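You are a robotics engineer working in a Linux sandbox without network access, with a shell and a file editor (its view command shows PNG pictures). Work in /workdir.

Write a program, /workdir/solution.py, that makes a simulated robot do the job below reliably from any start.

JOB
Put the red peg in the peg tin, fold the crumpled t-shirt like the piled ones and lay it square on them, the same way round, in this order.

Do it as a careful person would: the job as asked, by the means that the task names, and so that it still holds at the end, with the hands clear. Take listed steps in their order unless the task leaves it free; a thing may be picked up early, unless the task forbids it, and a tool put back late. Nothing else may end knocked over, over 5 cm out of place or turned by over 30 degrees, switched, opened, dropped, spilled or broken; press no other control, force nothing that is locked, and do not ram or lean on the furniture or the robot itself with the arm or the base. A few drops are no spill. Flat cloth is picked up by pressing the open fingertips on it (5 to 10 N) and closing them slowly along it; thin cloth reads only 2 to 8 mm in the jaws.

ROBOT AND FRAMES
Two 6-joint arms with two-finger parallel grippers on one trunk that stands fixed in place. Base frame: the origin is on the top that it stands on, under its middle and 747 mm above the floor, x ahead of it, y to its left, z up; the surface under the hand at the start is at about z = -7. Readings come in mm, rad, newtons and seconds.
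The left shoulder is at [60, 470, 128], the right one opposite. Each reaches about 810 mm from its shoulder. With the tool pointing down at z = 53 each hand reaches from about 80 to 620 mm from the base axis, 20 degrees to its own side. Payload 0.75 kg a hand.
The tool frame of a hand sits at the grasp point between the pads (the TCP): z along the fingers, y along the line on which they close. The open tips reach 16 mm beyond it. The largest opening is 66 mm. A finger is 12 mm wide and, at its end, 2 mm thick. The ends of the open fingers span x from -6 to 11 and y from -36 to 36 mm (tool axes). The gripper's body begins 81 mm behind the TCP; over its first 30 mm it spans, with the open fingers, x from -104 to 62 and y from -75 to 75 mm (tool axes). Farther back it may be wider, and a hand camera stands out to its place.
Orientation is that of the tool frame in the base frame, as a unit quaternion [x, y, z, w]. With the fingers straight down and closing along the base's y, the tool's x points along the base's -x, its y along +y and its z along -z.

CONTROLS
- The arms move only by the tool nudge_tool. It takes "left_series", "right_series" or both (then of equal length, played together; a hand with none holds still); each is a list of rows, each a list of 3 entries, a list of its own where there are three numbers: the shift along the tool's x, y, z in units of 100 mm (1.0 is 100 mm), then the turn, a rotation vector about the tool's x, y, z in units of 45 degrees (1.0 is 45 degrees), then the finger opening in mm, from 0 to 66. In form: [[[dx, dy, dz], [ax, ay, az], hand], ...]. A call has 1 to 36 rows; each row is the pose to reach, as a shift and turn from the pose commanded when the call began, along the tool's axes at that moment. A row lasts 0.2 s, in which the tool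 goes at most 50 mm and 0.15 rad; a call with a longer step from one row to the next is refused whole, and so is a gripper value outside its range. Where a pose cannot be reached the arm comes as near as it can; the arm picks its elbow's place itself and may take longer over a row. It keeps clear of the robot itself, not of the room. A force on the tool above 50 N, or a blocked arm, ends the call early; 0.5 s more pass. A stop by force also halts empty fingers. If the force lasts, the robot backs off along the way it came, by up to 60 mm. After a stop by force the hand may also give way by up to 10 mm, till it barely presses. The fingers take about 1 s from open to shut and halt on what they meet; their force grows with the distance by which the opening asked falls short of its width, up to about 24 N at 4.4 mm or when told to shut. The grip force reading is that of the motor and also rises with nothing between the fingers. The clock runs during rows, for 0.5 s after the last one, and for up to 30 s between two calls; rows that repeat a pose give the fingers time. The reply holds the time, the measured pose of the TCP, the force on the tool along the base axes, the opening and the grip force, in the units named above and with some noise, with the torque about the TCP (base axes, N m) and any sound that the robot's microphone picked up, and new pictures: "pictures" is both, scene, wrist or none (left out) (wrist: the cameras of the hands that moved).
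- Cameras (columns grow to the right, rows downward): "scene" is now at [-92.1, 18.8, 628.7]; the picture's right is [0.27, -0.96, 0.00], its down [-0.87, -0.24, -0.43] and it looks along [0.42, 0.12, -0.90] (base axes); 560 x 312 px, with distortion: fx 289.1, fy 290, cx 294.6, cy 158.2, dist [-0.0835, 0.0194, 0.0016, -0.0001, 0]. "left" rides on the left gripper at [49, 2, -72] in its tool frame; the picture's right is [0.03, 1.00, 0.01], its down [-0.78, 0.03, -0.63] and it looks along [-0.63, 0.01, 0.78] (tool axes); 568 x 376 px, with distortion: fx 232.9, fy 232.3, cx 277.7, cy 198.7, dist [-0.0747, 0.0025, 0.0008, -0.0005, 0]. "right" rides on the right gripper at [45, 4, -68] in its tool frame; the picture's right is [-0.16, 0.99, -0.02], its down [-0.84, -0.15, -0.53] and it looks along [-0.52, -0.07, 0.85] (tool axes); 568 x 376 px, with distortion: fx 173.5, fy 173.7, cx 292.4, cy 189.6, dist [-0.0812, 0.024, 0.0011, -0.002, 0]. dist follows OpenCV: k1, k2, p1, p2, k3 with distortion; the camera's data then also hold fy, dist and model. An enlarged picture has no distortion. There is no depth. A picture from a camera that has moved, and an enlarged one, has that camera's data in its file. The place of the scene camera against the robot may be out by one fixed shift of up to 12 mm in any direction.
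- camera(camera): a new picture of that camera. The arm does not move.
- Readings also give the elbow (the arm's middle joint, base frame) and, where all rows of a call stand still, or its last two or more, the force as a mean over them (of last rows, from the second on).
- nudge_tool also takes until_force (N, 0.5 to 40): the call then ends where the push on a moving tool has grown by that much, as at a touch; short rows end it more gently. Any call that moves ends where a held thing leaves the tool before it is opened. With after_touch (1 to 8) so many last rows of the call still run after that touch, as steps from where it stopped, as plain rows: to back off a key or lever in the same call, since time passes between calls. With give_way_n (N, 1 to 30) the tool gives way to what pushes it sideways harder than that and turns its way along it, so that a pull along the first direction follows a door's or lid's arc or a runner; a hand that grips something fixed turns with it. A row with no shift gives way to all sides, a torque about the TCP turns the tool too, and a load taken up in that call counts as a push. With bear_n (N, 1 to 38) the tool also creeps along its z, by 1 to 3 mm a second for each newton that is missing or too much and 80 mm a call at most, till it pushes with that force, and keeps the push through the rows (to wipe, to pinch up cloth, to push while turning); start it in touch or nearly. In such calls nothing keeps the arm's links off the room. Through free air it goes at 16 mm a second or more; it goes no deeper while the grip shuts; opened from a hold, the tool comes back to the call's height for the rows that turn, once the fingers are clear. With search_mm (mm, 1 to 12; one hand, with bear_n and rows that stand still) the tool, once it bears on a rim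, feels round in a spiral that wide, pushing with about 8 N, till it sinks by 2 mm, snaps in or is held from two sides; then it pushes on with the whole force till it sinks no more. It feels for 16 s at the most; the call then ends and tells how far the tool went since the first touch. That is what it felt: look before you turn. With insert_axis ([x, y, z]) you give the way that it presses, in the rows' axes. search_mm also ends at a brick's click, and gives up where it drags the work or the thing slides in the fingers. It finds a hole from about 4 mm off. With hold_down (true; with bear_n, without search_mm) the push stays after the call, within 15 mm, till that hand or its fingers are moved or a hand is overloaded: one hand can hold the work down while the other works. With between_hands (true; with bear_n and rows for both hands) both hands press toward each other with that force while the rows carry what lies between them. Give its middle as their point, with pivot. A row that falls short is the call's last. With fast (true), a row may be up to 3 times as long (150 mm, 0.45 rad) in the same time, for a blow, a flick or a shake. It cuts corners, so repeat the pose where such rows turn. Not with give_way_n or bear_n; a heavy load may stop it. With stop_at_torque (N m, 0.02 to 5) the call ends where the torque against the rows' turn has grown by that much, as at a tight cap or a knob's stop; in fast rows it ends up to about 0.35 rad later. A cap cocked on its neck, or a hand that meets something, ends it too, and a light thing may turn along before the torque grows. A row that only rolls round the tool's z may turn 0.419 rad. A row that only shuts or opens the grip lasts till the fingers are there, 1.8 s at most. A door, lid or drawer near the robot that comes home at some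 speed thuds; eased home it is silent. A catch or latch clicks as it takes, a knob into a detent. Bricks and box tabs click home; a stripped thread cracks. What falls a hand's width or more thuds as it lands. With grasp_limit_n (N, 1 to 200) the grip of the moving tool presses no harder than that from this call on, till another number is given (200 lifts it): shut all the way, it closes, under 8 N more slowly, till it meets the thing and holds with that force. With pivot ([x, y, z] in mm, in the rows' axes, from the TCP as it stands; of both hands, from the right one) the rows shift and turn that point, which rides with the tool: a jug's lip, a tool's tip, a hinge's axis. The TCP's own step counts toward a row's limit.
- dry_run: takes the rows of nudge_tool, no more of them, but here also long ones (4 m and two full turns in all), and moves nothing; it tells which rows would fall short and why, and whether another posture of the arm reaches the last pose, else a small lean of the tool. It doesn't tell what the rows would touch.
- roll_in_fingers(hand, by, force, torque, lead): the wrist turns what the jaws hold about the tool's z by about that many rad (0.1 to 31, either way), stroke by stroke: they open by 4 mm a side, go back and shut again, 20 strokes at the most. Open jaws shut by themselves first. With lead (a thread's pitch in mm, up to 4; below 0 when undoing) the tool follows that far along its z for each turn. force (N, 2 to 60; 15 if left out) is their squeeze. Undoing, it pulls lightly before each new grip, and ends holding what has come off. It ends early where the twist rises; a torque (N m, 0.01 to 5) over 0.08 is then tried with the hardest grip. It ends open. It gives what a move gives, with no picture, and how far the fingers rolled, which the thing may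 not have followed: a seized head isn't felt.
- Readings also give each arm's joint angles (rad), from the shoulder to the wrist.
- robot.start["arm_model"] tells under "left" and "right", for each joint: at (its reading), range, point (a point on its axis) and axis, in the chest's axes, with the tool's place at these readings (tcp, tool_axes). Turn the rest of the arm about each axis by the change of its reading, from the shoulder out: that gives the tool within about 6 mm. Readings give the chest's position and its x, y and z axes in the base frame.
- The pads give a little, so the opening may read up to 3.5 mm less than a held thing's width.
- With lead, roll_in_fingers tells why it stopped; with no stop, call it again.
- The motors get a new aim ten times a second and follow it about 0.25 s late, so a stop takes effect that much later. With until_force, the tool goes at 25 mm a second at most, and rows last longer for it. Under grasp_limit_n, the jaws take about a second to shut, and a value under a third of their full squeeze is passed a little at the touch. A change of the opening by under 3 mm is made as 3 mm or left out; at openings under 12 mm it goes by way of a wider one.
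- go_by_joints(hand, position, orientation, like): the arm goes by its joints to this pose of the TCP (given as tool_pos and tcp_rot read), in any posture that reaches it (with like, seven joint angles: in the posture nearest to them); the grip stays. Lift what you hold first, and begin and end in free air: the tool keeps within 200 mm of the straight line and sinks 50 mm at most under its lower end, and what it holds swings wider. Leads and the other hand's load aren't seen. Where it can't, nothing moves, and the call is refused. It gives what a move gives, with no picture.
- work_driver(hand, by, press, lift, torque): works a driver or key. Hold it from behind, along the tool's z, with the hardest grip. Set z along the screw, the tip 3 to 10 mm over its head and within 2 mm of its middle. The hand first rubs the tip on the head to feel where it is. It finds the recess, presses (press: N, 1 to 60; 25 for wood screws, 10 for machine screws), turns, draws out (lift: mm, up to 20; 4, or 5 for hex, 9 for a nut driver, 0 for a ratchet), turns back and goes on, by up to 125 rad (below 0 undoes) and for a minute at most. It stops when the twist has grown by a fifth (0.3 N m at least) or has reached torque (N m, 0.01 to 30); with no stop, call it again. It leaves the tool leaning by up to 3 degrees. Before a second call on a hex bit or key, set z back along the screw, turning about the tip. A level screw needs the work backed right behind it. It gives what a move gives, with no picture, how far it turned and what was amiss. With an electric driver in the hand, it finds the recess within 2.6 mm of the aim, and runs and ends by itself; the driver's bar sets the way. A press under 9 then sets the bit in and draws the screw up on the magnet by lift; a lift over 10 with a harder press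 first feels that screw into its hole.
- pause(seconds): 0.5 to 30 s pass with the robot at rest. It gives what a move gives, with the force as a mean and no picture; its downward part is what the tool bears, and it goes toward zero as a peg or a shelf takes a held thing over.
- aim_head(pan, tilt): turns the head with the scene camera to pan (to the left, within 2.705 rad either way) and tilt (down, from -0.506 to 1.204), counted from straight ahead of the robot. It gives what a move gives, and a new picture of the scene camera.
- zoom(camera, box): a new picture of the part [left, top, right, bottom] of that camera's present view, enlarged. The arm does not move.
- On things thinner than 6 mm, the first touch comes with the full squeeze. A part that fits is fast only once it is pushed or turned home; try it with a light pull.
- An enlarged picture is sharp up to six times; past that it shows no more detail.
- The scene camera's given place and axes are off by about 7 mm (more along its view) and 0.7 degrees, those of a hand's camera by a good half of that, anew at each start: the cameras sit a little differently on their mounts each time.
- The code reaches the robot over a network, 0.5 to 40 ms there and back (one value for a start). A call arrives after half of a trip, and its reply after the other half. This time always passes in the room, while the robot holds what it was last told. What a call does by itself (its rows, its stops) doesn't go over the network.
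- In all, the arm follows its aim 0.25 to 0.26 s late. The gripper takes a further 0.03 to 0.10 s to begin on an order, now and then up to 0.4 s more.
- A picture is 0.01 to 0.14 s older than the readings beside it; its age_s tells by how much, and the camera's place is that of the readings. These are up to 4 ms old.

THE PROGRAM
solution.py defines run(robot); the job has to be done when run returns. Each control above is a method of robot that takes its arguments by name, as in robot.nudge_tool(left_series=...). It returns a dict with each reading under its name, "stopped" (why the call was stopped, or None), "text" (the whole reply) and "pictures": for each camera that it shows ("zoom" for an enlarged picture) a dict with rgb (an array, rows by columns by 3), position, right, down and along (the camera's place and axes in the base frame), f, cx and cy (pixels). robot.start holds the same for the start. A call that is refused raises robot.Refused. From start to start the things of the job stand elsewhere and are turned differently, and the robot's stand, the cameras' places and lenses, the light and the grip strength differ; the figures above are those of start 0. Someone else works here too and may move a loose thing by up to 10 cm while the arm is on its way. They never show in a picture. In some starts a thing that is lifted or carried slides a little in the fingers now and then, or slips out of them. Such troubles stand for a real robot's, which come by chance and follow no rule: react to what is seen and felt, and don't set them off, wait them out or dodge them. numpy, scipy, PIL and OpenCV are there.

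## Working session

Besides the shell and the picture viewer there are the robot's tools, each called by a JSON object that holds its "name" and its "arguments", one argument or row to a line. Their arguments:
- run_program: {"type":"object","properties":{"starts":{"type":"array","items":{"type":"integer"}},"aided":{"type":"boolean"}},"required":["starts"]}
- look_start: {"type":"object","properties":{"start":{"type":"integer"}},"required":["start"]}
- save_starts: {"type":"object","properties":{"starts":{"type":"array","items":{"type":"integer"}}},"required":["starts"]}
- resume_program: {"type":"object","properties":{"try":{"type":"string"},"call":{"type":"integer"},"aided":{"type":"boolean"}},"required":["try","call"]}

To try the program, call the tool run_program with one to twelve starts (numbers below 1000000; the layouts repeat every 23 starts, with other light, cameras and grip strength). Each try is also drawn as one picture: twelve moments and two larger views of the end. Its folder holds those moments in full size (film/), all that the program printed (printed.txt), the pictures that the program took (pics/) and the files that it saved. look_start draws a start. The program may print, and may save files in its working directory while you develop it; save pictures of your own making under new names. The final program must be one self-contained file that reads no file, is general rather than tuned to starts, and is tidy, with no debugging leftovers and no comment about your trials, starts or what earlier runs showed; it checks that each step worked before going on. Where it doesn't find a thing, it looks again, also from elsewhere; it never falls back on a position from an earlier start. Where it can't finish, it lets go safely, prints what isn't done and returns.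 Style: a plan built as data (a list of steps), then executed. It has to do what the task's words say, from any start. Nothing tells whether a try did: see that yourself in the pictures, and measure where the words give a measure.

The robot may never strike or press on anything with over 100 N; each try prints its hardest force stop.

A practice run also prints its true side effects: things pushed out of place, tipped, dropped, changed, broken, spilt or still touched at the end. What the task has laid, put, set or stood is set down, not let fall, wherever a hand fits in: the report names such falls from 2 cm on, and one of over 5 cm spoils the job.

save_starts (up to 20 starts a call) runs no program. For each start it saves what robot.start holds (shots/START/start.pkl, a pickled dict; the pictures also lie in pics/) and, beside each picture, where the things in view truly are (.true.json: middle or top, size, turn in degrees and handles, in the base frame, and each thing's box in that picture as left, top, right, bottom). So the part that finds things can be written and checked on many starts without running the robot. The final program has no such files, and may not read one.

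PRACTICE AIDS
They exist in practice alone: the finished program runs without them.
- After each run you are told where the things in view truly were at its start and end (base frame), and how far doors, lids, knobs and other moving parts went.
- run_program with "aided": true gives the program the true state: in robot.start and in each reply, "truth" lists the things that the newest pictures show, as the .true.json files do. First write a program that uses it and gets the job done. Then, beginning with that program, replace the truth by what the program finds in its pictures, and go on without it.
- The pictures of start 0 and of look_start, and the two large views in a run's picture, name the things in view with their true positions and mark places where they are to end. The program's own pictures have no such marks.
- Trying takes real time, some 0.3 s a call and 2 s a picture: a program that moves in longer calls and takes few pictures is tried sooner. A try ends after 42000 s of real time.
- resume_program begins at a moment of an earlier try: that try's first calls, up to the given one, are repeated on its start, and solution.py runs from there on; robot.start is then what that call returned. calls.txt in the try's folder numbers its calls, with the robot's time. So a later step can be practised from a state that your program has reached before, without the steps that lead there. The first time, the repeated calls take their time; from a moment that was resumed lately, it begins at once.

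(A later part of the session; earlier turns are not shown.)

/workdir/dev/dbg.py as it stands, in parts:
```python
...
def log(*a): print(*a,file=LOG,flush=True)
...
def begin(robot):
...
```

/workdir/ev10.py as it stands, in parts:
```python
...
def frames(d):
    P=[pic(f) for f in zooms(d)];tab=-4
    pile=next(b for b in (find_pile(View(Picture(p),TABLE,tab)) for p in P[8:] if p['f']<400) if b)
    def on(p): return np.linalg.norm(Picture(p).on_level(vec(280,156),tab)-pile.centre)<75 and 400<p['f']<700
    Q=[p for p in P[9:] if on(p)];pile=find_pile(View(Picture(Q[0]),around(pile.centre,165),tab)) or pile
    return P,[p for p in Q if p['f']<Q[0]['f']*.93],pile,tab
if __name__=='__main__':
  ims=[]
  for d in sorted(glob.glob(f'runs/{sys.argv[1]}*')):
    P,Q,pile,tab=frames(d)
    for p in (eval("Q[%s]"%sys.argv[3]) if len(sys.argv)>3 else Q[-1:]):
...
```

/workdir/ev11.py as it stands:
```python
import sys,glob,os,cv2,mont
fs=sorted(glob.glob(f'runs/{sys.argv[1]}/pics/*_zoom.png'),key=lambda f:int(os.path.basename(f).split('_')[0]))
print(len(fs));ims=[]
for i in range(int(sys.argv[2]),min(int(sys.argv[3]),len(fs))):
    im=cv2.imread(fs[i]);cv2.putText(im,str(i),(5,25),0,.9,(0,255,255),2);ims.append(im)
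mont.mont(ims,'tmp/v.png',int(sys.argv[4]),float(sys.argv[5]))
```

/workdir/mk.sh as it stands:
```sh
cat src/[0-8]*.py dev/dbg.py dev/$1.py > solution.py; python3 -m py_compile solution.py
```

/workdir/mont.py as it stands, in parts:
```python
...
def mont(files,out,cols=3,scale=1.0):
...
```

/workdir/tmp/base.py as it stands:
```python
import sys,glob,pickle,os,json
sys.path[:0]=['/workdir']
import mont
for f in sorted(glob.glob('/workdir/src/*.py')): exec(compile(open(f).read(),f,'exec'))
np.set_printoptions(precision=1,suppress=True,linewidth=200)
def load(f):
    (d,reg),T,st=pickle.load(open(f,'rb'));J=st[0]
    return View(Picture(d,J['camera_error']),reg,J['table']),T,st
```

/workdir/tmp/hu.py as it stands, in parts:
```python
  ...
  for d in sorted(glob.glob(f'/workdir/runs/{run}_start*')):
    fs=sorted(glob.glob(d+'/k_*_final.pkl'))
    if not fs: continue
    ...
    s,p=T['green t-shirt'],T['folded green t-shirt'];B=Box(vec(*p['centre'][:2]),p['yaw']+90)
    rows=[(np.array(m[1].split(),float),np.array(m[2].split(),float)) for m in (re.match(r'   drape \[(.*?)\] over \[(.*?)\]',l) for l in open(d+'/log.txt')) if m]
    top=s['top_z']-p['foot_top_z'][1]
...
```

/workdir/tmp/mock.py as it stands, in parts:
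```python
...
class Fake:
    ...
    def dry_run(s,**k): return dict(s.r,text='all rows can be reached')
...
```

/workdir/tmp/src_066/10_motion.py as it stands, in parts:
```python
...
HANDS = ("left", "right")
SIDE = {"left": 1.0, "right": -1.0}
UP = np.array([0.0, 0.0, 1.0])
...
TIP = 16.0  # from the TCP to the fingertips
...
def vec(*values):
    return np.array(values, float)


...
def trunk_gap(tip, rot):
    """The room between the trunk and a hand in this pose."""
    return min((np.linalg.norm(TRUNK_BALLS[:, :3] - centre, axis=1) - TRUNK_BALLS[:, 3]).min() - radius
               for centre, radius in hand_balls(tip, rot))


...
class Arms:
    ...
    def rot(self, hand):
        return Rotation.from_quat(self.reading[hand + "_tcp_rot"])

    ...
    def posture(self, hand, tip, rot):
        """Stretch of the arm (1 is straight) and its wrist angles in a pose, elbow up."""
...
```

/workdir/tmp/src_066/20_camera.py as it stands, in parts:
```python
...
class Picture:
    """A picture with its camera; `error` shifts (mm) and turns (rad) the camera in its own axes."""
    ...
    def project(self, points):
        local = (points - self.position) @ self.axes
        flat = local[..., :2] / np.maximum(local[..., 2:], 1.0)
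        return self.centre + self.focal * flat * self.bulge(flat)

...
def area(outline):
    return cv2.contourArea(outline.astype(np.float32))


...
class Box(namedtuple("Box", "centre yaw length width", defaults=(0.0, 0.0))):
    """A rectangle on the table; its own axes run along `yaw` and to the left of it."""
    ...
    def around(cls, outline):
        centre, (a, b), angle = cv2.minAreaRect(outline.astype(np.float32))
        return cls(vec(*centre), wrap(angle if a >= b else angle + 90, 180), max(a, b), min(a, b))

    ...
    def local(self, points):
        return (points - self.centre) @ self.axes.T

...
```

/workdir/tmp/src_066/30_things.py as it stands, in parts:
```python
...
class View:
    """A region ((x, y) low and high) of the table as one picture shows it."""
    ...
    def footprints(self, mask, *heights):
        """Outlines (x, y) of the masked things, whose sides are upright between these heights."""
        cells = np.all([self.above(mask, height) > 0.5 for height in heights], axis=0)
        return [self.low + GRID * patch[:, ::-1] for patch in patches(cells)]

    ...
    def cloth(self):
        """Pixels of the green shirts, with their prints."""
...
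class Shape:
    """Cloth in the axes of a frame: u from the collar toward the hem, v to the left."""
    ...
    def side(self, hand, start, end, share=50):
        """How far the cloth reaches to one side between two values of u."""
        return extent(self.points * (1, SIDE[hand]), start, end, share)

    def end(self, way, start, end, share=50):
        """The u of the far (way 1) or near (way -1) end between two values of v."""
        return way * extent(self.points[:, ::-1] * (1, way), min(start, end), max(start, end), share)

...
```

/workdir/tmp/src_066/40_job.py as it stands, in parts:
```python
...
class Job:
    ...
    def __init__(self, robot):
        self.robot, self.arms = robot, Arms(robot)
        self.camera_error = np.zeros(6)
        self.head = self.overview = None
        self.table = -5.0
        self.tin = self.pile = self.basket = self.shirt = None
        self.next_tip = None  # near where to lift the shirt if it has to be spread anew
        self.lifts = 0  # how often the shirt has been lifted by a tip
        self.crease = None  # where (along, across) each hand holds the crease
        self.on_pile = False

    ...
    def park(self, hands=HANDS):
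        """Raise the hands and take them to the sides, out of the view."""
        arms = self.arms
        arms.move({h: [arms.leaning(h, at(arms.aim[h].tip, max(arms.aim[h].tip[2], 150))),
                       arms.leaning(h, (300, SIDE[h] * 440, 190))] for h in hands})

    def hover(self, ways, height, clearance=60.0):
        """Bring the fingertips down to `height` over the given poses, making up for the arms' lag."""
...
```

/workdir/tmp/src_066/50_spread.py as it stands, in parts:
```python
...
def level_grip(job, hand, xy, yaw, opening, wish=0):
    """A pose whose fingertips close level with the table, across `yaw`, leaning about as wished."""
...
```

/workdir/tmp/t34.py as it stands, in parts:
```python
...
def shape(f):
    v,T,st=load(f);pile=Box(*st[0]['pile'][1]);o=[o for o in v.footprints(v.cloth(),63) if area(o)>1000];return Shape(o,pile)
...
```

{"name": "run_program", "arguments": {
  "starts": [601,602,603,604,605,607,609,611,612,614,615,617]
}}

```text
start 601: the program ran to its end; ended at 284 s after 149 calls; force stops 0; side effects: none; picture: runs/066_start601/film.png
truly, at the start (base frame, mm): red peg middle [388.0, 44.0, 0.0], turned -123.0 degrees; peg tin top [232.0, -255.0, -4.0], turned -103.0 degrees; green t-shirt middle [171.0, 202.0, 18.0], its own corners (two of the hem, then the upper outer ends) [[189.0, 197.0, -7.0], [150.0, 251.0, -7.0], [125.0, 285.0, -3.0], [244.0, 135.0, -7.0]], the middle of its top edge [160.0, 316.0, -6.0], 24% lying open; blue peg middle [255.0, -235.0, 5.0], turned -103.0 degrees; peg tin middle [232.0, -255.0, 11.0], turned -103.0 degrees; folded green t-shirt middle [20.0, -204.0, 23.0], turned -93.0 degrees; folded green t-shirt middle [31.0, -200.0, 2.0], turned -96.0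 degrees
truly, at the end (base frame, mm): red peg middle [220.0, -275.0, 5.0], turned -105.0 degrees; peg tin top [231.0, -261.0, -4.0], turned -109.0 degrees; green t-shirt middle [12.0, -201.0, 45.0], its own corners (two of the hem, then the upper outer ends) [[100.0, -193.0, 35.0], [98.0, -231.0, 35.0], [45.0, -158.0, 35.0], [20.0, -239.0, 42.0]], the middle of its top edge [120.0, -210.0, 38.0], 28% lying open; peg tin middle [231.0, -261.0, 11.0], turned -109.0 degrees; blue peg middle [261.0, -243.0, 5.0], turned -111.0 degrees; washing basket middle [457.0, 578.0, 25.0], turned -13.0 degrees; folded green t-shirt middle [20.0, -204.0, 23.0], turned -93.0 degrees; folded green t-shirt middle [31.0, -200.0, 2.0], turned -96.0 degrees

start 602: the program ran to its end; ended at 348 s after 186 calls; force stops 0; side effects: none; picture: runs/066_start602/film.png
truly, at the start (base frame, mm): red peg middle [286.0, 109.0, 3.0], turned 86.0 degrees; peg tin top [311.0, -159.0, -1.0], turned -94.0 degrees; green t-shirt middle [151.0, 206.0, 20.0], its own corners (two of the hem, then the upper outer ends) [[170.0, 207.0, -4.0], [116.0, 246.0, -4.0], [82.0, 271.0, 0.0], [240.0, 164.0, -4.0]], the middle of its top edge [105.0, 311.0, -4.0], 24% lying open; blue peg middle [332.0, -136.0, 8.0], turned -94.0 degrees; peg tin middle [311.0, -159.0, 13.0], turned -94.0 degrees; folded green t-shirt middle [35.0, -241.0, 26.0], turned -91.0 degrees; washing basket middle [414.0, 529.0, 30.0], turned 35.0 degrees; folded green t-shirt middle [45.0, -239.0, 5.0], turned -93.0 degrees
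truly, at the end (base frame, mm): red peg middle [314.0, -166.0, 7.0], turned 88.0 degrees; peg tin top [317.0, -154.0, -1.0], turned -94.0 degrees; green t-shirt middle [20.0, -241.0, 49.0], its own corners (two of the hem, then the upper outer ends) [[103.0, -191.0, 41.0], [106.0, -238.0, 40.0], [85.0, -204.0, 37.0], [61.0, -258.0, 54.0]], the middle of its top edge [116.0, -255.0, 47.0], 27% lying open; washing basket middle [414.0, 529.0, 30.0], turned 35.0 degrees; peg tin middle [317.0, -154.0, 13.0], turned -94.0 degrees; blue peg middle [339.0, -131.0, 8.0], turned -91.0 degrees; folded green t-shirt middle [35.0, -241.0, 26.0], turned -90.0 degrees; folded green t-shirt middle [45.0, -239.0, 5.0], turned -93.0 degrees

start 603: the program ran to its end; ended at 278 s after 156 calls; force stops 0; side effects: none; picture: runs/066_start603/film.png
truly, at the start (base frame, mm): red peg middle [129.0, -20.0, 0.0], turned 166.0 degrees; peg tin top [283.0, -207.0, -4.0], turned -105.0 degrees; green t-shirt middle [121.0, 207.0, 18.0], its own corners (two of the hem, then the upper outer ends) [[136.0, 195.0, -7.0], [122.0, 260.0, -7.0], [113.0, 301.0, -3.0], [160.0, 116.0, -7.0]], the middle of its top edge [157.0, 316.0, -6.0], 24% lying open; blue peg middle [307.0, -189.0, 4.0], turned -105.0 degrees; peg tin middle [283.0, -207.0, 9.0], turned -105.0 degrees; folded green t-shirt middle [39.0, -248.0, 23.0], turned -84.0 degrees; folded green t-shirt middle [50.0, -242.0, 2.0], turned -86.0 degrees; washing basket middle [364.0, 581.0, 27.0], turned -55.0 degrees
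truly, at the end (base frame, mm): red peg middle [279.0, -199.0, 4.0], turned -104.0 degrees; peg tin top [283.0, -207.0, -4.0], turned -105.0 degrees; green t-shirt middle [39.0, -249.0, 45.0], its own corners (two of the hem, then the upper outer ends) [[129.0, -224.0, 35.0], [132.0, -252.0, 35.0], [86.0, -206.0, 35.0], [54.0, -298.0, 43.0]], the middle of its top edge [145.0, -227.0, 37.0], 28% lying open; washing basket middle [364.0, 581.0, 27.0], turned -55.0 degrees; peg tin middle [283.0, -207.0, 9.0], turned -105.0 degrees; blue peg middle [311.0, -190.0, 4.0], turned -104.0 degrees; folded green t-shirt middle [39.0, -248.0, 23.0], turned -84.0 degrees; folded green t-shirt middle [50.0, -242.0, 2.0], turned -86.0 degrees

start 604: the program ran to its end; ended at 300 s after 158 calls; force stops 0; side effects: none; picture: runs/066_start604/film.png
truly, at the start (base frame, mm): red peg middle [101.0, 33.0, 4.0], turned -149.0 degrees; peg tin top [231.0, -192.0, 1.0], turned -62.0 degrees; green t-shirt middle [137.0, 202.0, 22.0], its own corners (two of the hem, then the upper outer ends) [[155.0, 205.0, -2.0], [99.0, 240.0, -2.0], [63.0, 262.0, 2.0], [229.0, 167.0, -2.0]], the middle of its top edge [84.0, 304.0, -2.0], 24% lying open; blue peg middle [236.0, -159.0, 9.0], turned -62.0 degrees; peg tin middle [231.0, -192.0, 15.0], turned -62.0 degrees; washing basket middle [375.0, 583.0, 32.0], turned 6.0 degrees; folded green t-shirt middle [-1.0, -191.0, 28.0], turned -85.0 degrees; folded green t-shirt middle [10.0, -185.0, 7.0], turned -87.0 degrees
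truly, at the end (base frame, mm): red peg middle [244.0, -213.0, 9.0], turned -62.0 degrees; peg tin top [231.0, -192.0, 1.0], turned -62.0 degrees; green t-shirt middle [1.0, -192.0, 50.0], its own corners (two of the hem, then the upper outer ends) [[87.0, -155.0, 40.0], [93.0, -180.0, 40.0], [28.0, -138.0, 40.0], [16.0, -225.0, 49.0]], the middle of its top edge [107.0, -181.0, 44.0], 28% lying open; washing basket middle [375.0, 583.0, 32.0], turned 6.0 degrees; peg tin middle [231.0, -192.0, 15.0], turned -62.0 degrees; blue peg middle [236.0, -159.0, 9.0], turned -62.0 degrees

start 605: the program ran to its end; ended at 263 s after 149 calls; force stops 0; side effects: none; picture: runs/066_start605/film.png
truly, at the start (base frame, mm): red peg middle [196.0, 18.0, 5.0], turned -34.0 degrees; peg tin top [268.0, -249.0, 1.0], turned -118.0 degrees; green t-shirt middle [102.0, 216.0, 23.0], its own corners (two of the hem, then the upper outer ends) [[120.0, 216.0, -1.0], [69.0, 259.0, -1.0], [37.0, 286.0, 3.0], [188.0, 169.0, -2.0]], the middle of its top edge [63.0, 325.0, -1.0], 24% lying open; blue peg middle [297.0, -235.0, 9.0], turned -118.0 degrees; peg tin middle [268.0, -249.0, 14.0], turned -118.0 degrees; folded green t-shirt middle [19.0, -199.0, 29.0], turned -93.0 degrees; folded green t-shirt middle [29.0, -195.0, 8.0], turned -96.0 degrees; washing basket middle [483.0, 600.0, 35.0], turned -4.0 degrees
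truly, at the end (base frame, mm): red peg middle [257.0, -255.0, 9.0], turned 63.0 degrees; peg tin top [268.0, -250.0, 1.0], turned -118.0 degrees; green t-shirt middle [20.0, -199.0, 50.0], its own corners (two of the hem, then the upper outer ends) [[104.0, -193.0, 49.0], [116.0, -234.0, 40.0], [56.0, -154.0, 40.0], [27.0, -239.0, 49.0]], the middle of its top edge [125.0, -199.0, 44.0], 28% lying open; peg tin middle [268.0, -250.0, 14.0], turned -118.0 degrees; blue peg middle [298.0, -235.0, 9.0], turned -116.0 degrees; washing basket middle [483.0, 600.0, 35.0], turned -4.0 degrees; folded green t-shirt middle [19.0, -199.0, 29.0], turned -93.0 degrees; folded green t-shirt middle [29.0, -195.0, 8.0], turned -96.0 degrees

start 607: the program ran to its end; ended at 177 s after 116 calls; force stops 0; side effects: none; picture: runs/066_start607/film.png
truly, at the start (base frame, mm): red peg middle [252.0, 42.0, 6.0], turned -20.0 degrees; peg tin top [318.0, -135.0, 3.0], turned -61.0 degrees; green t-shirt middle [198.0, 171.0, 24.0], its own corners (two of the hem, then the upper outer ends) [[216.0, 168.0, 0.0], [170.0, 217.0, 0.0], [141.0, 247.0, 4.0], [279.0, 114.0, -1.0]], the middle of its top edge [171.0, 283.0, 0.0], 24% lying open; blue peg middle [322.0, -102.0, 10.0], turned -61.0 degrees; peg tin middle [318.0, -135.0, 16.0], turned -61.0 degrees; folded green t-shirt middle [57.0, -188.0, 30.0], turned -90.0 degrees; folded green t-shirt middle [67.0, -184.0, 9.0], turned -92.0 degrees
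truly, at the end (base frame, mm): red peg middle [323.0, -153.0, 10.0], turned 120.0 degrees; peg tin top [321.0, -133.0, 3.0], turned -61.0 degrees; green t-shirt middle [214.0, 117.0, 11.0], its own corners (two of the hem, then the upper outer ends) [[358.0, 120.0, 3.0], [228.0, -78.0, 0.0], [194.0, -57.0, 9.0], [185.0, 366.0, 0.0]], the middle of its top edge [222.0, 127.0, 0.0], 41% lying open; washing basket middle [497.0, 622.0, 32.0], turned 2.0 degrees; peg tin middle [321.0, -133.0, 16.0], turned -61.0 degrees; folded green t-shirt middle [57.0, -188.0, 30.0], turned -90.0 degrees; blue peg middle [327.0, -99.0, 10.0], turned -57.0 degrees; folded green t-shirt middle [67.0, -184.0, 9.0], turned -92.0 degrees
open_hem: the shirt has not opened
take_sleeves: a hand did not get to its place
take_sleeves: a hand did not get to its place
take_sleeves: a hand did not get to its place
take_sleeves: a hand did not get to its place
take_sleeves: a hand did not get to its place
take_sleeves: a hand did not get to its place
Not done: folding the t-shirt neatly onto the pile
Not done: checking that the red peg is still in the tin

start 609: the program ran to its end; ended at 336 s after 179 calls; force stops 0; side effects: none; picture: runs/066_start609/film.png
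truly, at the start (base frame, mm): red peg middle [401.0, 53.0, 4.0], turned -153.0 degrees; peg tin top [301.0, -204.0, 1.0], turned -103.0 degrees; green t-shirt middle [113.0, 150.0, 22.0], its own corners (two of the hem, then the upper outer ends) [[131.0, 145.0, -2.0], [90.0, 198.0, -2.0], [64.0, 231.0, 2.0], [188.0, 85.0, -3.0]], the middle of its top edge [97.0, 264.0, -2.0], 24% lying open; blue peg middle [325.0, -184.0, 8.0], turned -103.0 degrees; peg tin middle [301.0, -204.0, 14.0], turned -103.0 degrees; folded green t-shirt middle [54.0, -195.0, 28.0], turned -96.0 degrees; folded green t-shirt middle [64.0, -195.0, 7.0], turned -98.0 degrees; washing basket middle [470.0, 549.0, 30.0], turned 23.0 degrees
truly, at the end (base frame, mm): red peg middle [288.0, -222.0, 8.0], turned -97.0 degrees; peg tin top [294.0, -204.0, 1.0], turned -103.0 degrees; green t-shirt middle [44.0, -190.0, 51.0], its own corners (two of the hem, then the upper outer ends) [[152.0, -182.0, 46.0], [137.0, -195.0, 40.0], [58.0, -162.0, 40.0], [34.0, -217.0, 50.0]], the middle of its top edge [134.0, -207.0, 59.0], 29% lying open; washing basket middle [470.0, 549.0, 30.0], turned 23.0 degrees; peg tin middle [294.0, -204.0, 14.0], turned -103.0 degrees; blue peg middle [321.0, -185.0, 8.0], turned -98.0 degrees; folded green t-shirt middle [54.0, -195.0, 28.0], turned -96.0 degrees; folded green t-shirt middle [64.0, -195.0, 7.0], turned -98.0 degrees

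start 611: the program ran to its end; ended at 279 s after 157 calls; force stops 0; side effects: none; picture: runs/066_start611/film.png
truly, at the start (base frame, mm): red peg middle [318.0, -11.0, 6.0], turned -63.0 degrees; peg tin top [234.0, -275.0, 3.0], turned -106.0 degrees; green t-shirt middle [171.0, 163.0, 24.0], its own corners (two of the hem, then the upper outer ends) [[190.0, 162.0, 0.0], [142.0, 208.0, 0.0], [111.0, 237.0, 4.0], [254.0, 110.0, -1.0]], the middle of its top edge [140.0, 274.0, 0.0], 24% lying open; blue peg middle [259.0, -255.0, 11.0], turned -106.0 degrees; peg tin middle [234.0, -275.0, 17.0], turned -106.0 degrees; folded green t-shirt middle [-18.0, -229.0, 29.0], turned -91.0 degrees; folded green t-shirt middle [-5.0, -222.0, 8.0], turned -93.0 degrees; washing basket middle [459.0, 440.0, 32.0], turned -22.0 degrees
truly, at the end (base frame, mm): red peg middle [229.0, -280.0, 11.0], turned -106.0 degrees; peg tin top [235.0, -276.0, 3.0], turned -106.0 degrees; green t-shirt middle [-35.0, -223.0, 52.0], its own corners (two of the hem, then the upper outer ends) [[67.0, -158.0, 50.0], [35.0, -212.0, 42.0], [3.0, -181.0, 48.0], [-35.0, -264.0, 51.0]], the middle of its top edge [59.0, -224.0, 46.0], 27% lying open; washing basket middle [459.0, 440.0, 32.0], turned -22.0 degrees; peg tin middle [235.0, -276.0, 17.0], turned -106.0 degrees; blue peg middle [264.0, -257.0, 11.0], turned -105.0 degrees; folded green t-shirt middle [-18.0, -229.0, 29.0], turned -91.0 degrees; folded green t-shirt middle [-5.0, -222.0, 8.0], turned -93.0 degrees

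start 612: the program ran to its end; ended at 317 s after 170 calls; force stops 0; side effects: none; picture: runs/066_start612/film.png
truly, at the start (base frame, mm): red peg middle [355.0, -21.0, 3.0], turned -76.0 degrees; peg tin top [333.0, -197.0, 0.0], turned -96.0 degrees; green t-shirt middle [205.0, 146.0, 21.0], its own corners (two of the hem, then the upper outer ends) [[220.0, 135.0, -3.0], [204.0, 199.0, -3.0], [193.0, 240.0, 1.0], [248.0, 57.0, -4.0]], the middle of its top edge [237.0, 256.0, -3.0], 24% lying open; blue peg middle [353.0, -174.0, 8.0], turned -96.0 degrees; peg tin middle [333.0, -197.0, 14.0], turned -96.0 degrees; folded green t-shirt middle [94.0, -218.0, 27.0], turned -92.0 degrees; folded green t-shirt middle [104.0, -218.0, 5.0], turned -95.0 degrees
truly, at the end (base frame, mm): red peg middle [321.0, -210.0, 8.0], turned -109.0 degrees; peg tin top [329.0, -202.0, 0.0], turned -102.0 degrees; green t-shirt middle [86.0, -220.0, 49.0], its own corners (two of the hem, then the upper outer ends) [[184.0, -180.0, 40.0], [166.0, -211.0, 39.0], [126.0, -166.0, 39.0], [107.0, -261.0, 48.0]], the middle of its top edge [201.0, -227.0, 41.0], 28% lying open; washing basket middle [448.0, 605.0, 33.0], turned 10.0 degrees; peg tin middle [329.0, -202.0, 14.0], turned -102.0 degrees; blue peg middle [357.0, -181.0, 8.0], turned -104.0 degrees; folded green t-shirt middle [94.0, -218.0, 27.0], turned -92.0 degrees; folded green t-shirt middle [104.0, -218.0, 5.0], turned -95.0 degrees

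start 614: the program ran to its end; ended at 334 s after 179 calls; force stops 0; side effects: none; picture: runs/066_start614/film.png
truly, at the start (base frame, mm): red peg middle [382.0, 118.0, 7.0], turned -147.0 degrees; peg tin top [323.0, -153.0, 3.0], turned -83.0 degrees; green t-shirt middle [172.0, 190.0, 24.0], its own corners (two of the hem, then the upper outer ends) [[190.0, 184.0, 0.0], [153.0, 240.0, 0.0], [129.0, 275.0, 4.0], [242.0, 120.0, 0.0]], the middle of its top edge [165.0, 305.0, 0.0], 24% lying open; blue peg middle [338.0, -128.0, 11.0], turned -83.0 degrees; peg tin middle [323.0, -153.0, 16.0], turned -83.0 degrees; folded green t-shirt middle [29.0, -180.0, 30.0], turned -97.0 degrees; folded green t-shirt middle [39.0, -180.0, 9.0], turned -100.0 degrees; washing basket middle [478.0, 528.0, 34.0], turned 3.0 degrees
truly, at the end (base frame, mm): red peg middle [333.0, -172.0, 11.0], turned -60.0 degrees; peg tin top [324.0, -153.0, 3.0], turned -84.0 degrees; green t-shirt middle [9.0, -172.0, 52.0], its own corners (two of the hem, then the upper outer ends) [[93.0, -168.0, 42.0], [93.0, -197.0, 42.0], [42.0, -140.0, 46.0], [23.0, -207.0, 56.0]], the middle of its top edge [119.0, -185.0, 47.0], 28% lying open; washing basket middle [478.0, 528.0, 34.0], turned 3.0 degrees; peg tin middle [324.0, -153.0, 16.0], turned -84.0 degrees; blue peg middle [340.0, -127.0, 11.0], turned -81.0 degrees; folded green t-shirt middle [29.0, -180.0, 30.0], turned -97.0 degrees

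start 615: the program ran to its end; ended at 312 s after 164 calls; force stops 0; side effects: none; picture: runs/066_start615/film.png
truly, at the start (base frame, mm): red peg middle [302.0, 114.0, 5.0], turned -155.0 degrees; peg tin top [338.0, -138.0, 1.0], turned -73.0 degrees; green t-shirt middle [176.0, 220.0, 23.0], its own corners (two of the hem, then the upper outer ends) [[191.0, 209.0, -2.0], [174.0, 273.0, -1.0], [162.0, 314.0, 3.0], [220.0, 132.0, -2.0]], the middle of its top edge [206.0, 331.0, -1.0], 24% lying open; washing basket middle [491.0, 604.0, 33.0], turned -3.0 degrees; peg tin middle [338.0, -138.0, 16.0], turned -73.0 degrees; blue peg middle [348.0, -107.0, 10.0], turned -73.0 degrees; folded green t-shirt middle [56.0, -254.0, 28.0], turned -91.0 degrees; folded green t-shirt middle [66.0, -251.0, 7.0], turned -93.0 degrees
truly, at the end (base frame, mm): red peg middle [336.0, -155.0, 9.0], turned -79.0 degrees; peg tin top [340.0, -136.0, 1.0], turned -73.0 degrees; green t-shirt middle [47.0, -257.0, 52.0], its own corners (two of the hem, then the upper outer ends) [[139.0, -200.0, 46.0], [119.0, -247.0, 45.0], [110.0, -221.0, 43.0], [31.0, -273.0, 49.0]], the middle of its top edge [154.0, -262.0, 45.0], 27% lying open; washing basket middle [491.0, 604.0, 33.0], turned -3.0 degrees; folded green t-shirt middle [57.0, -249.0, 28.0], turned -90.0 degrees; folded green t-shirt middle [67.0, -246.0, 7.0], turned -92.0 degrees; peg tin middle [340.0, -136.0, 16.0], turned -73.0 degrees; blue peg middle [351.0, -104.0, 10.0], turned -72.0 degrees

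start 617: the program ran to its end; ended at 304 s after 162 calls; force stops 0; side effects: none; picture: runs/066_start617/film.png
truly, at the start (base frame, mm): red peg middle [251.0, -32.0, 2.0], turned 99.0 degrees; peg tin top [304.0, -222.0, -2.0], turned -101.0 degrees; green t-shirt middle [50.0, 159.0, 19.0], its own corners (two of the hem, then the upper outer ends) [[69.0, 156.0, -5.0], [24.0, 206.0, -5.0], [-5.0, 236.0, -1.0], [130.0, 101.0, -6.0]], the middle of its top edge [26.0, 272.0, -5.0], 24% lying open; blue peg middle [328.0, -200.0, 6.0], turned -101.0 degrees; peg tin middle [304.0, -222.0, 12.0], turned -101.0 degrees; folded green t-shirt middle [0.0, -231.0, 25.0], turned -86.0 degrees; folded green t-shirt middle [10.0, -226.0, 4.0], turned -89.0 degrees
truly, at the end (base frame, mm): red peg middle [298.0, -231.0, 6.0], turned 82.0 degrees; peg tin top [304.0, -222.0, -2.0], turned -101.0 degrees; green t-shirt middle [-12.0, -230.0, 48.0], its own corners (two of the hem, then the upper outer ends) [[74.0, -205.0, 37.0], [72.0, -222.0, 38.0], [15.0, -189.0, 37.0], [10.0, -259.0, 49.0]], the middle of its top edge [99.0, -224.0, 39.0], 28% lying open; washing basket middle [348.0, 521.0, 29.0], turned -3.0 degrees; peg tin middle [304.0, -222.0, 12.0], turned -101.0 degrees; blue peg middle [331.0, -200.0, 6.0], turned -96.0 degrees; folded green t-shirt middle [10.0, -226.0, 4.0], turned -89.0 degrees
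```

```bash
cd /workdir; sed -n '62,116p' runs/066_start607/calls.txt | cut -c1-260; python3 ev11.py 066_start607 23 40 4 0.6; cp tmp/v.png tmp/v2.png; sed -i "s/    P,Q,pile,tab=frames(d)/    P,Q,pile,tab=frames(d)/" ev10.py; python3 ev10.py 066 4
```

```text
62 85.0 s nudge_tool
63 85.0 s zoom
64 88.6 s nudge_tool
65 89.3 s nudge_tool
66 91.2 s nudge_tool
67 96.7 s nudge_tool
68 97.8 s nudge_tool
69 103.5 s nudge_tool
70 106.0 s nudge_tool
71 109.1 s nudge_tool
72 109.1 s zoom
73 110.3 s nudge_tool
74 111.2 s nudge_tool
75 112.3 s nudge_tool
76 113.2 s nudge_tool
77 113.2 s zoom
78 113.6 s zoom
79 113.7 s zoom
80 113.8 s zoom
81 113.8 s zoom
82 117.6 s nudge_tool
83 119.4 s nudge_tool
84 120.3 s nudge_tool
85 122.2 s nudge_tool
86 125.5 s nudge_tool
87 125.5 s zoom
88 129.1 s nudge_tool
89 129.8 s nudge_tool
90 130.7 s nudge_tool
91 132.0 s nudge_tool
92 135.3 s nudge_tool
93 135.4 s zoom
94 139.1 s nudge_tool
95 139.8 s nudge_tool
96 140.8 s nudge_tool
97 142.1 s nudge_tool
98 145.6 s nudge_tool
99 145.6 s zoom
100 149.4 s nudge_tool
101 150.1 s nudge_tool
102 151.0 s nudge_tool
103 152.5 s nudge_tool
104 156.0 s nudge_tool
105 156.0 s zoom
106 159.8 s nudge_tool
107 160.5 s nudge_tool
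108 161.4 s nudge_tool
109 162.9 s nudge_tool
110 166.6 s nudge_tool
111 166.6 s zoom
112 170.3 s nudge_tool
113 171.1 s nudge_tool
114 172.0 s nudge_tool
115 173.5 s nudge_tool
116 177.0 s nudge_tool
38
066_start601 front -8 rear -3 right -1 left 1 right edge [-5, -2, -3, -4, -4] print [-14.  -3.]
066_start602 front -17 rear 14 right 7 left 4 right edge [8, 7, 4, -2, -14] print [-21. -13.]
066_start603 front 0 rear -5 right 4 left 7 right edge [4, 2, 3, 0, -1] print [-6. -2.]
066_start604 front 14 rear -3 right 6 left 2 right edge [1, 5, 4, 2, -5] print [ -7. -12.]
066_start605 front 5 rear -1 right 4 left 4 right edge [0, 3, 3, 2, -1] print [-6. -8.]
066_start609 front -3 rear -1 right 7 left 8 right edge [2, 2, 1, 5, 7] print [-26.   1.]
066_start611 front -11 rear 0 right -5 left 3 right edge [-10, -8, -7, -7, -7] print [-20.  -4.]
066_start612 front 3 rear 1 right 4 left 4 right edge [1, 3, 3, 3, 4] print [-14. -16.]
066_start614 front -10 rear 7 right 2 left 5 right edge [-2, -1, -1, 0, 2] print [-18.   2.]
066_start615 front 2 rear 0 right 14 left 13 right edge [-2, 8, 3, 7, 12] print [ -9. -15.]
066_start617 front -3 rear -1 right 4 left 5 right edge [4, 4, 2, 1, 0] print [-14.  -4.]
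```

View /workdir/tmp/v2.png

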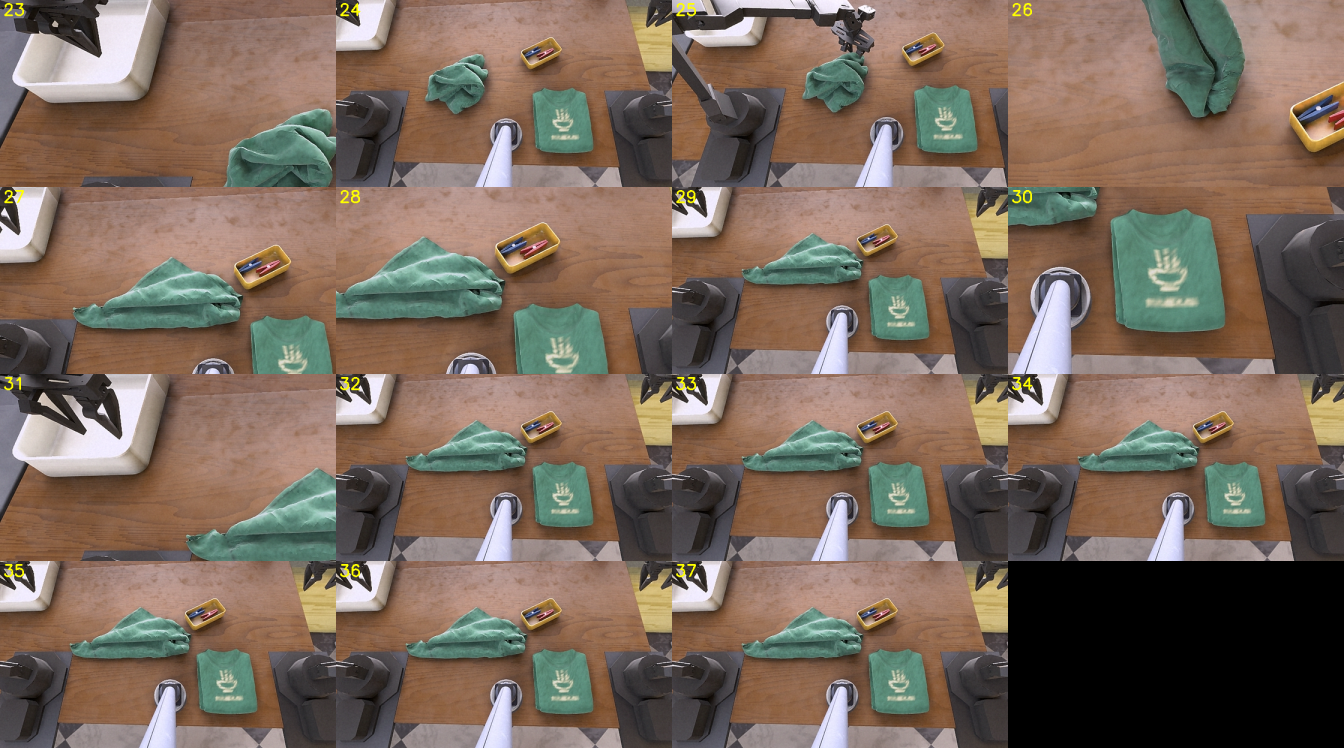

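View /workdir/tmp/v.png

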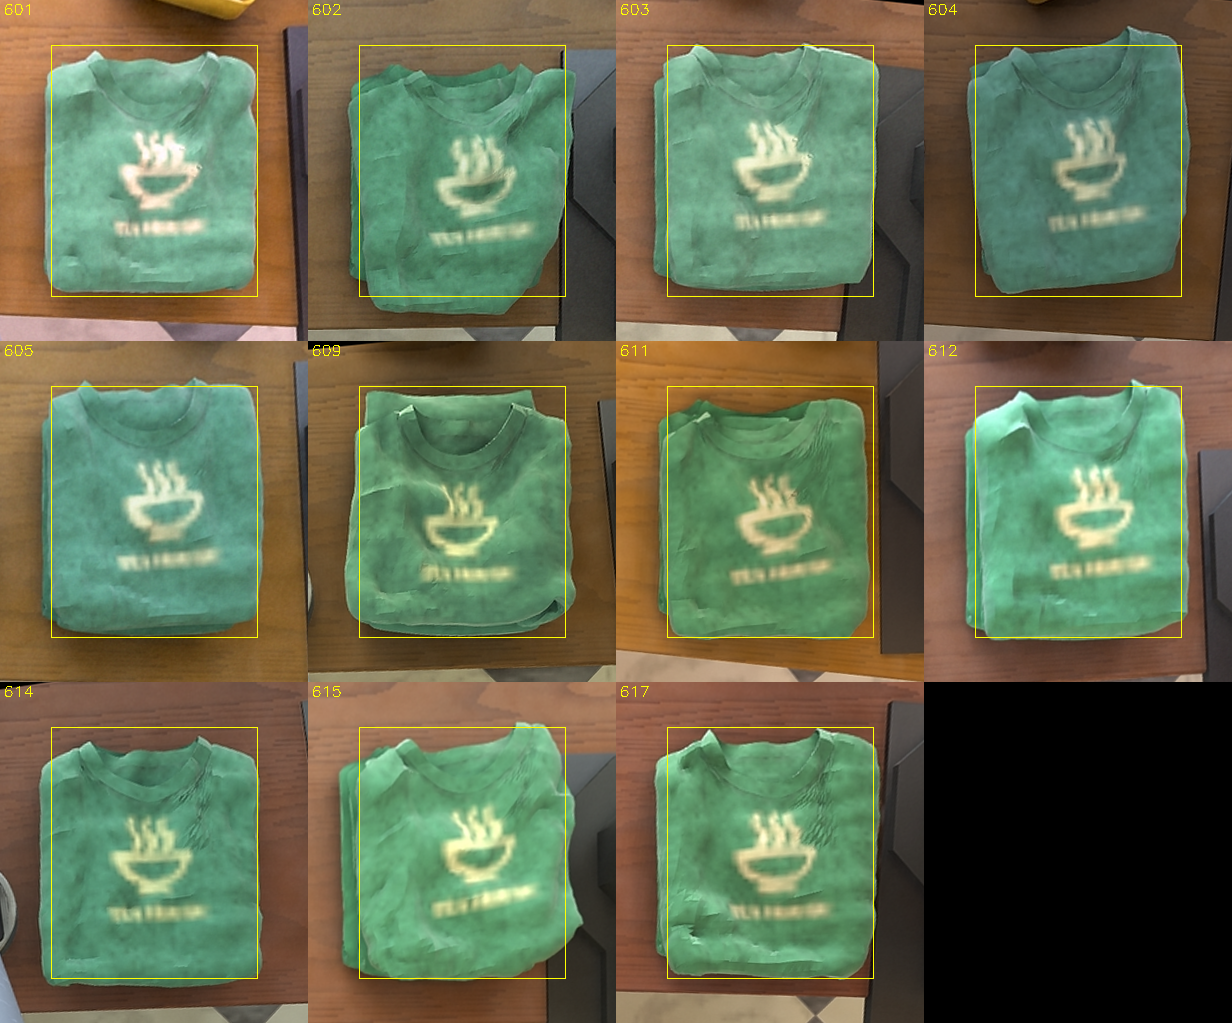

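```bash
cd /workdir && python3 - <<'E'
import sys,glob,os,cv2,mont
ims=[]
for s in (602,615,609):
    fs=sorted(glob.glob(f'runs/066_start{s}/pics/*_zoom.png'),key=lambda f:int(os.path.basename(f).split('_')[0]))
    n=len(fs)
    for i in range(n-15,n-5):
        im=cv2.imread(fs[i]);cv2.putText(im,f'{s} {i}',(5,25),0,.9,(0,255,255),2);ims.append(im)
mont.mont(ims,'tmp/v.png',5,0.56)
E
```

```text
(no output)
```

View /workdir/tmp/v.png

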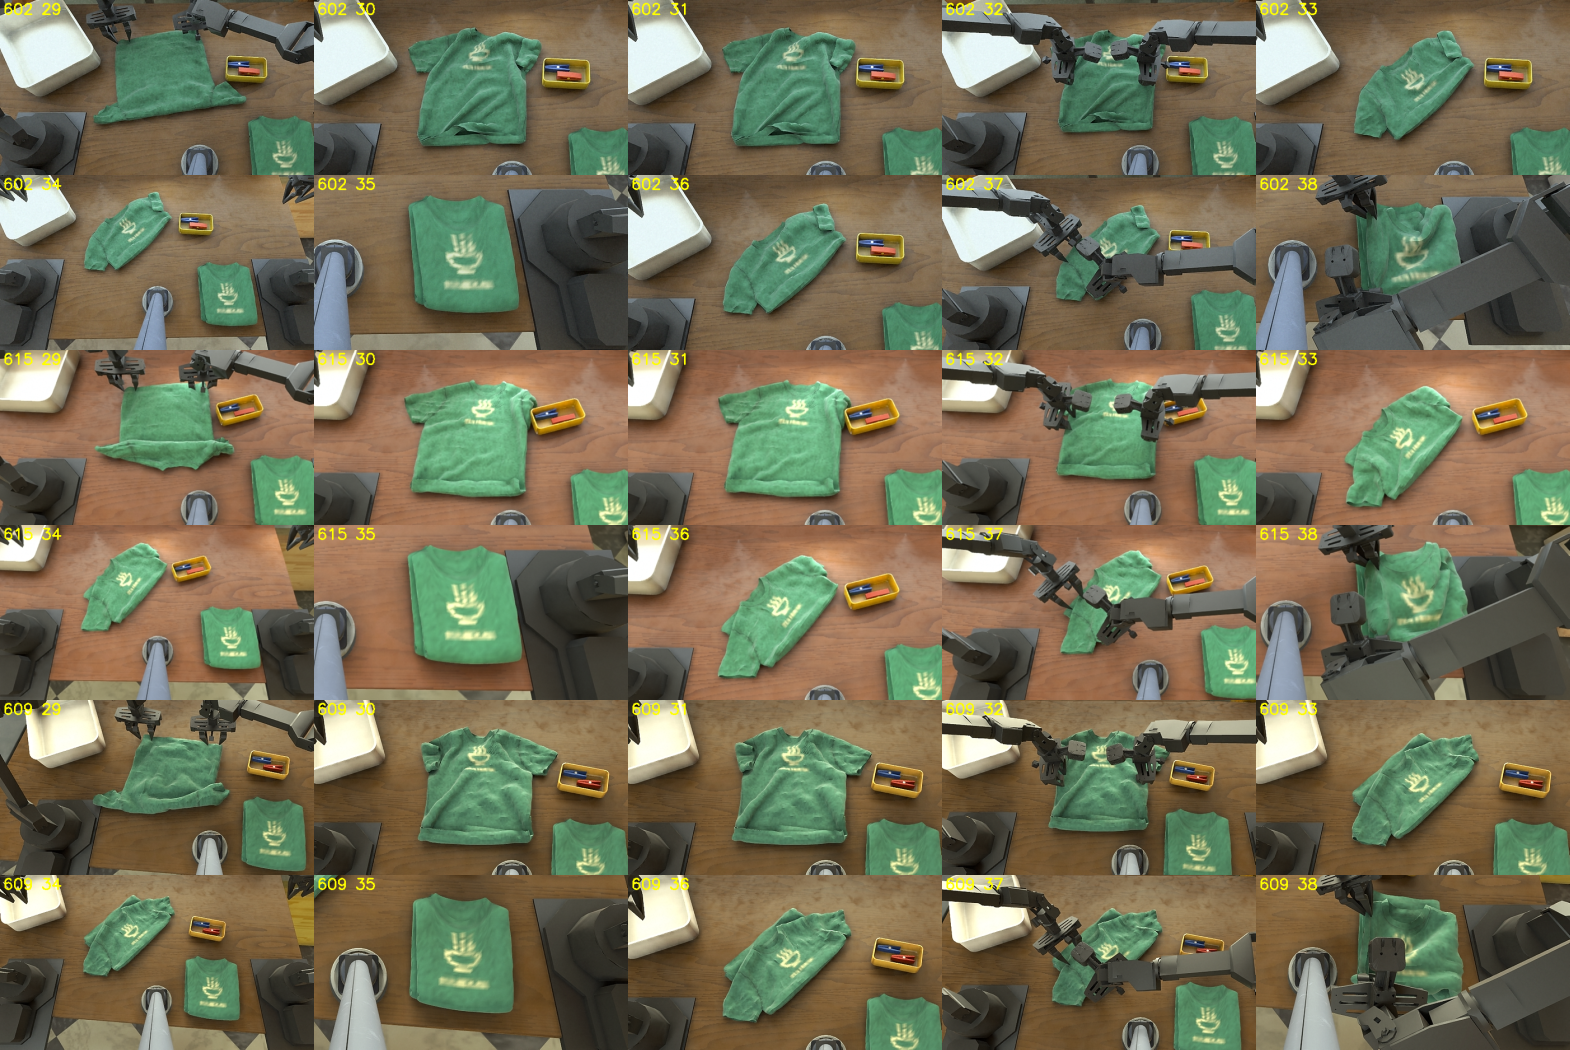

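```bash
cd /workdir && cat > tmp/sq.py <<'E'
src=open('/workdir/ev10.py').read();exec(src[:src.index("if __name__")])
import re
def finals():
    out=[]
    for d in sorted(glob.glob('runs/0[56][0-9]_start*')):
        run=int(d[5:8])
        if run<57 or run in(58,59): continue
        ks=sorted(glob.glob(d+'/k_*_final.pkl'))
        try:
            if ks:
                (data,reg),T,st=pickle.load(open(ks[-1],'rb'));J=st[0];out.append((d[5:8]+'_'+d[-3:],data,J['camera_error'],tuple(J['pile'][1]),J['table'],T))
            elif not os.path.exists(d+'/log.txt') and 'Not done' not in open(d+'/printed.txt').read():
                P,Q,pile,tab=frames(d);out.append((d[5:8]+'_'+d[-3:],Q[-1],np.zeros(6),tuple(pile),tab,None))
        except Exception as e: print(d,e)
    return out
if len(sys.argv)>1 and sys.argv[1]=='new': pickle.dump(finals(),open('tmp/finals.pkl','wb'))
R=[]
for name,data,err,pile,tab,T in pickle.load(open('tmp/finals.pkl','rb')):
    pile=Box(*pile);v=View(Picture(data,err),around(pile.centre,190),tab);o=[o for o in v.footprints(v.cloth(),63) if area(o)>1000]
    b=Box.around(o[0]);L=pile.local(o[0]);size=np.ptp(L,axis=0);s=Shape(o,pile)
    ext=lambda sh:vec(s.end(1,-94,94,sh),-s.end(-1,-94,94,sh),s.side('left',-114,114,sh),s.side('right',-114,114,sh))
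    e=ext(97);k=ext(60)
    cut=[ (k[i]+k[j]-(L@(a,c)).max())/2**.5 for i,a in((0,1),(1,-1)) for j,c in((2,1),(3,-1))]
    fill=area(o[0])/size.prod();fb=area(o[0])/b.length/b.width
    uv=np.dstack(np.mgrid[150:-150:-1/.7,135:-135:-1/.7]);xy=pile.centre+uv@pile.axes
    im=cv2.remap(data['rgb'][:,:,::-1],v.picture.project(np.dstack([xy,np.full(xy.shape[:2],tab+63)])).astype('float32'),None,cv2.INTER_CUBIC)
    cv2.putText(im,f'{name} {fill:.3f} {fb:.3f}',(2,12),0,.42,(0,255,255));cv2.putText(im,str(np.round(cut).astype(int))+str(np.round(e-k).astype(int)).replace('  ',' '),(2,205),0,.4,(0,255,255))
    R.append((fill,fb,name,im,cut))
R.sort(key=lambda r:r[0]);print(len(R),np.percentile([r[0] for r in R],(0,5,10,15,25,50,75,100)).round(3).tolist())
mont.mont([r[3] for r in R[:32]],'tmp/v.png',8)
E
python3 tmp/sq.py new
```

```text
93 [0.819, 0.838, 0.859, 0.867, 0.877, 0.889, 0.9, 0.929]
```

View /workdir/tmp/v.png

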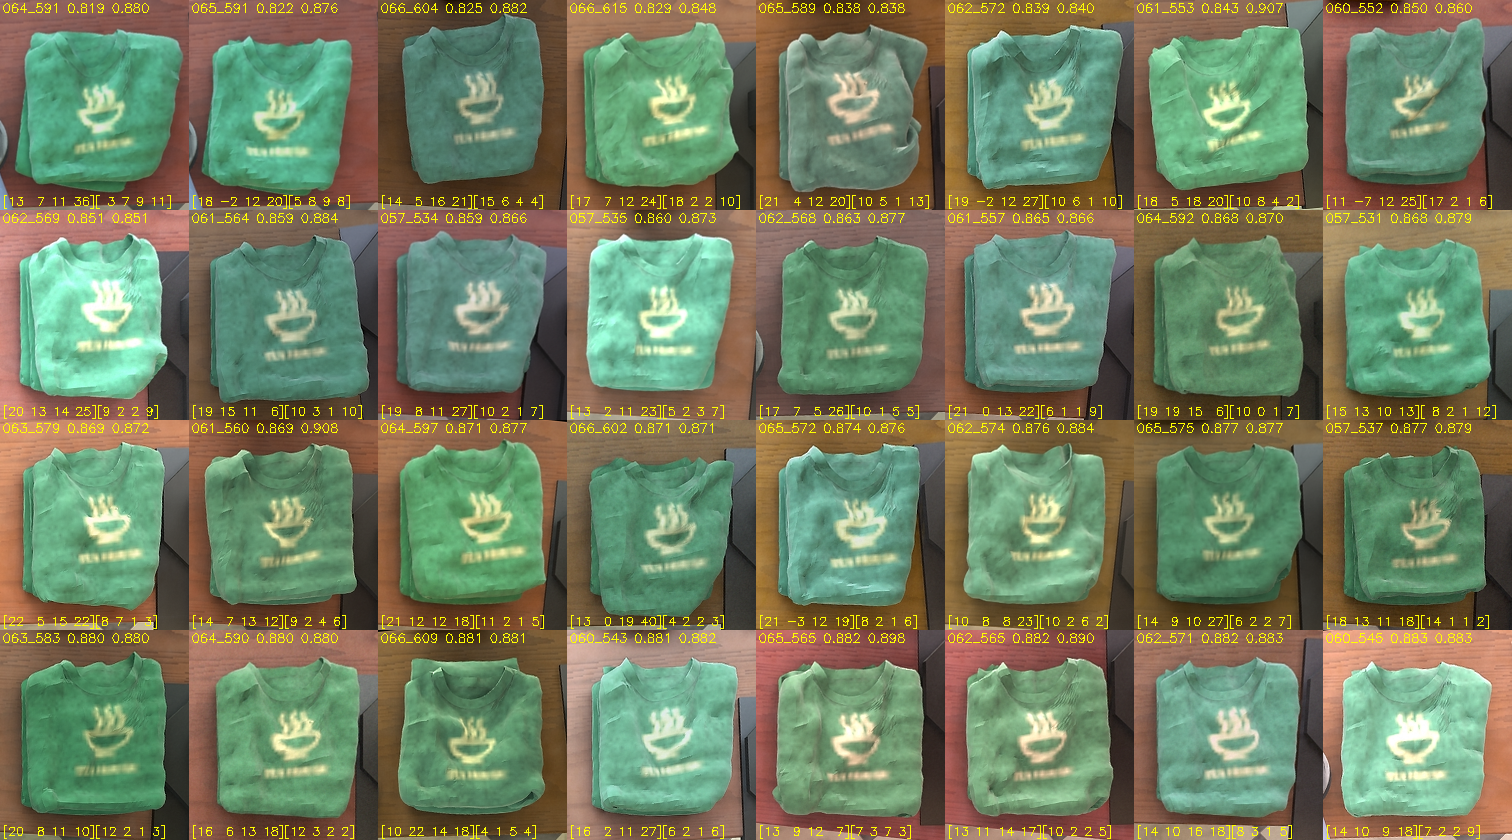

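```bash
cd /workdir && cat > dev/f8.py <<'E'
def run(robot):
    J=begin(robot);A=J.arms;J.pile=Box(vec(57,-188),0,228,188);J.tin=Box(vec(321,-133),-61,139,73);J.table=20
    J.park()
    def dry(h,ws):
        a=A.aim[h];back=a.rot.inv()
        rows=[[((back.apply(w.tip-a.tip-TIP*w.rot.apply(UP))+TIP*UP)/100).tolist(),((back*w.rot).as_rotvec()/(np.pi/4)).tolist(),40.] for w in ws]
        return robot.dry_run(**{h+'_series':rows})['text']
    for h in HANDS:
      for xy in((187,351),(187,330),(210,351),(187,300),(160,300),(130,280),(90,270),(240,380),(150,60),(110,100),(130,0),(130,-60)):
        for yaw in(-115,-80,-40,0,55):
            p=vec(*xy)*(1,SIDE[h]);w=level_grip(J,h,p,yaw*SIDE[h],40)
            t=dry(h,[w._replace(tip=w.tip+68*UP),w._replace(tip=w.tip-22*UP)])
            log(h,xy,yaw,'lean',round(np.degrees(np.arccos(-w.rot.apply(UP)[2]))),'%.2f %.2f %.2f %.2f'%A.posture(h,w.tip,w.rot),'trunk',round(trunk_gap(w.tip,w.rot)),t[:330].replace('\n',' | '))
    w=level_grip(J,'left',vec(187,351),-80,40)
    try: J.hover({'left':w},30)
    except Trouble as e: log(e,A.reading['text'])
    log(robot.start['arm_model']['left']['range'])
E
sh mk.sh f8
```

```text
(no output)
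```

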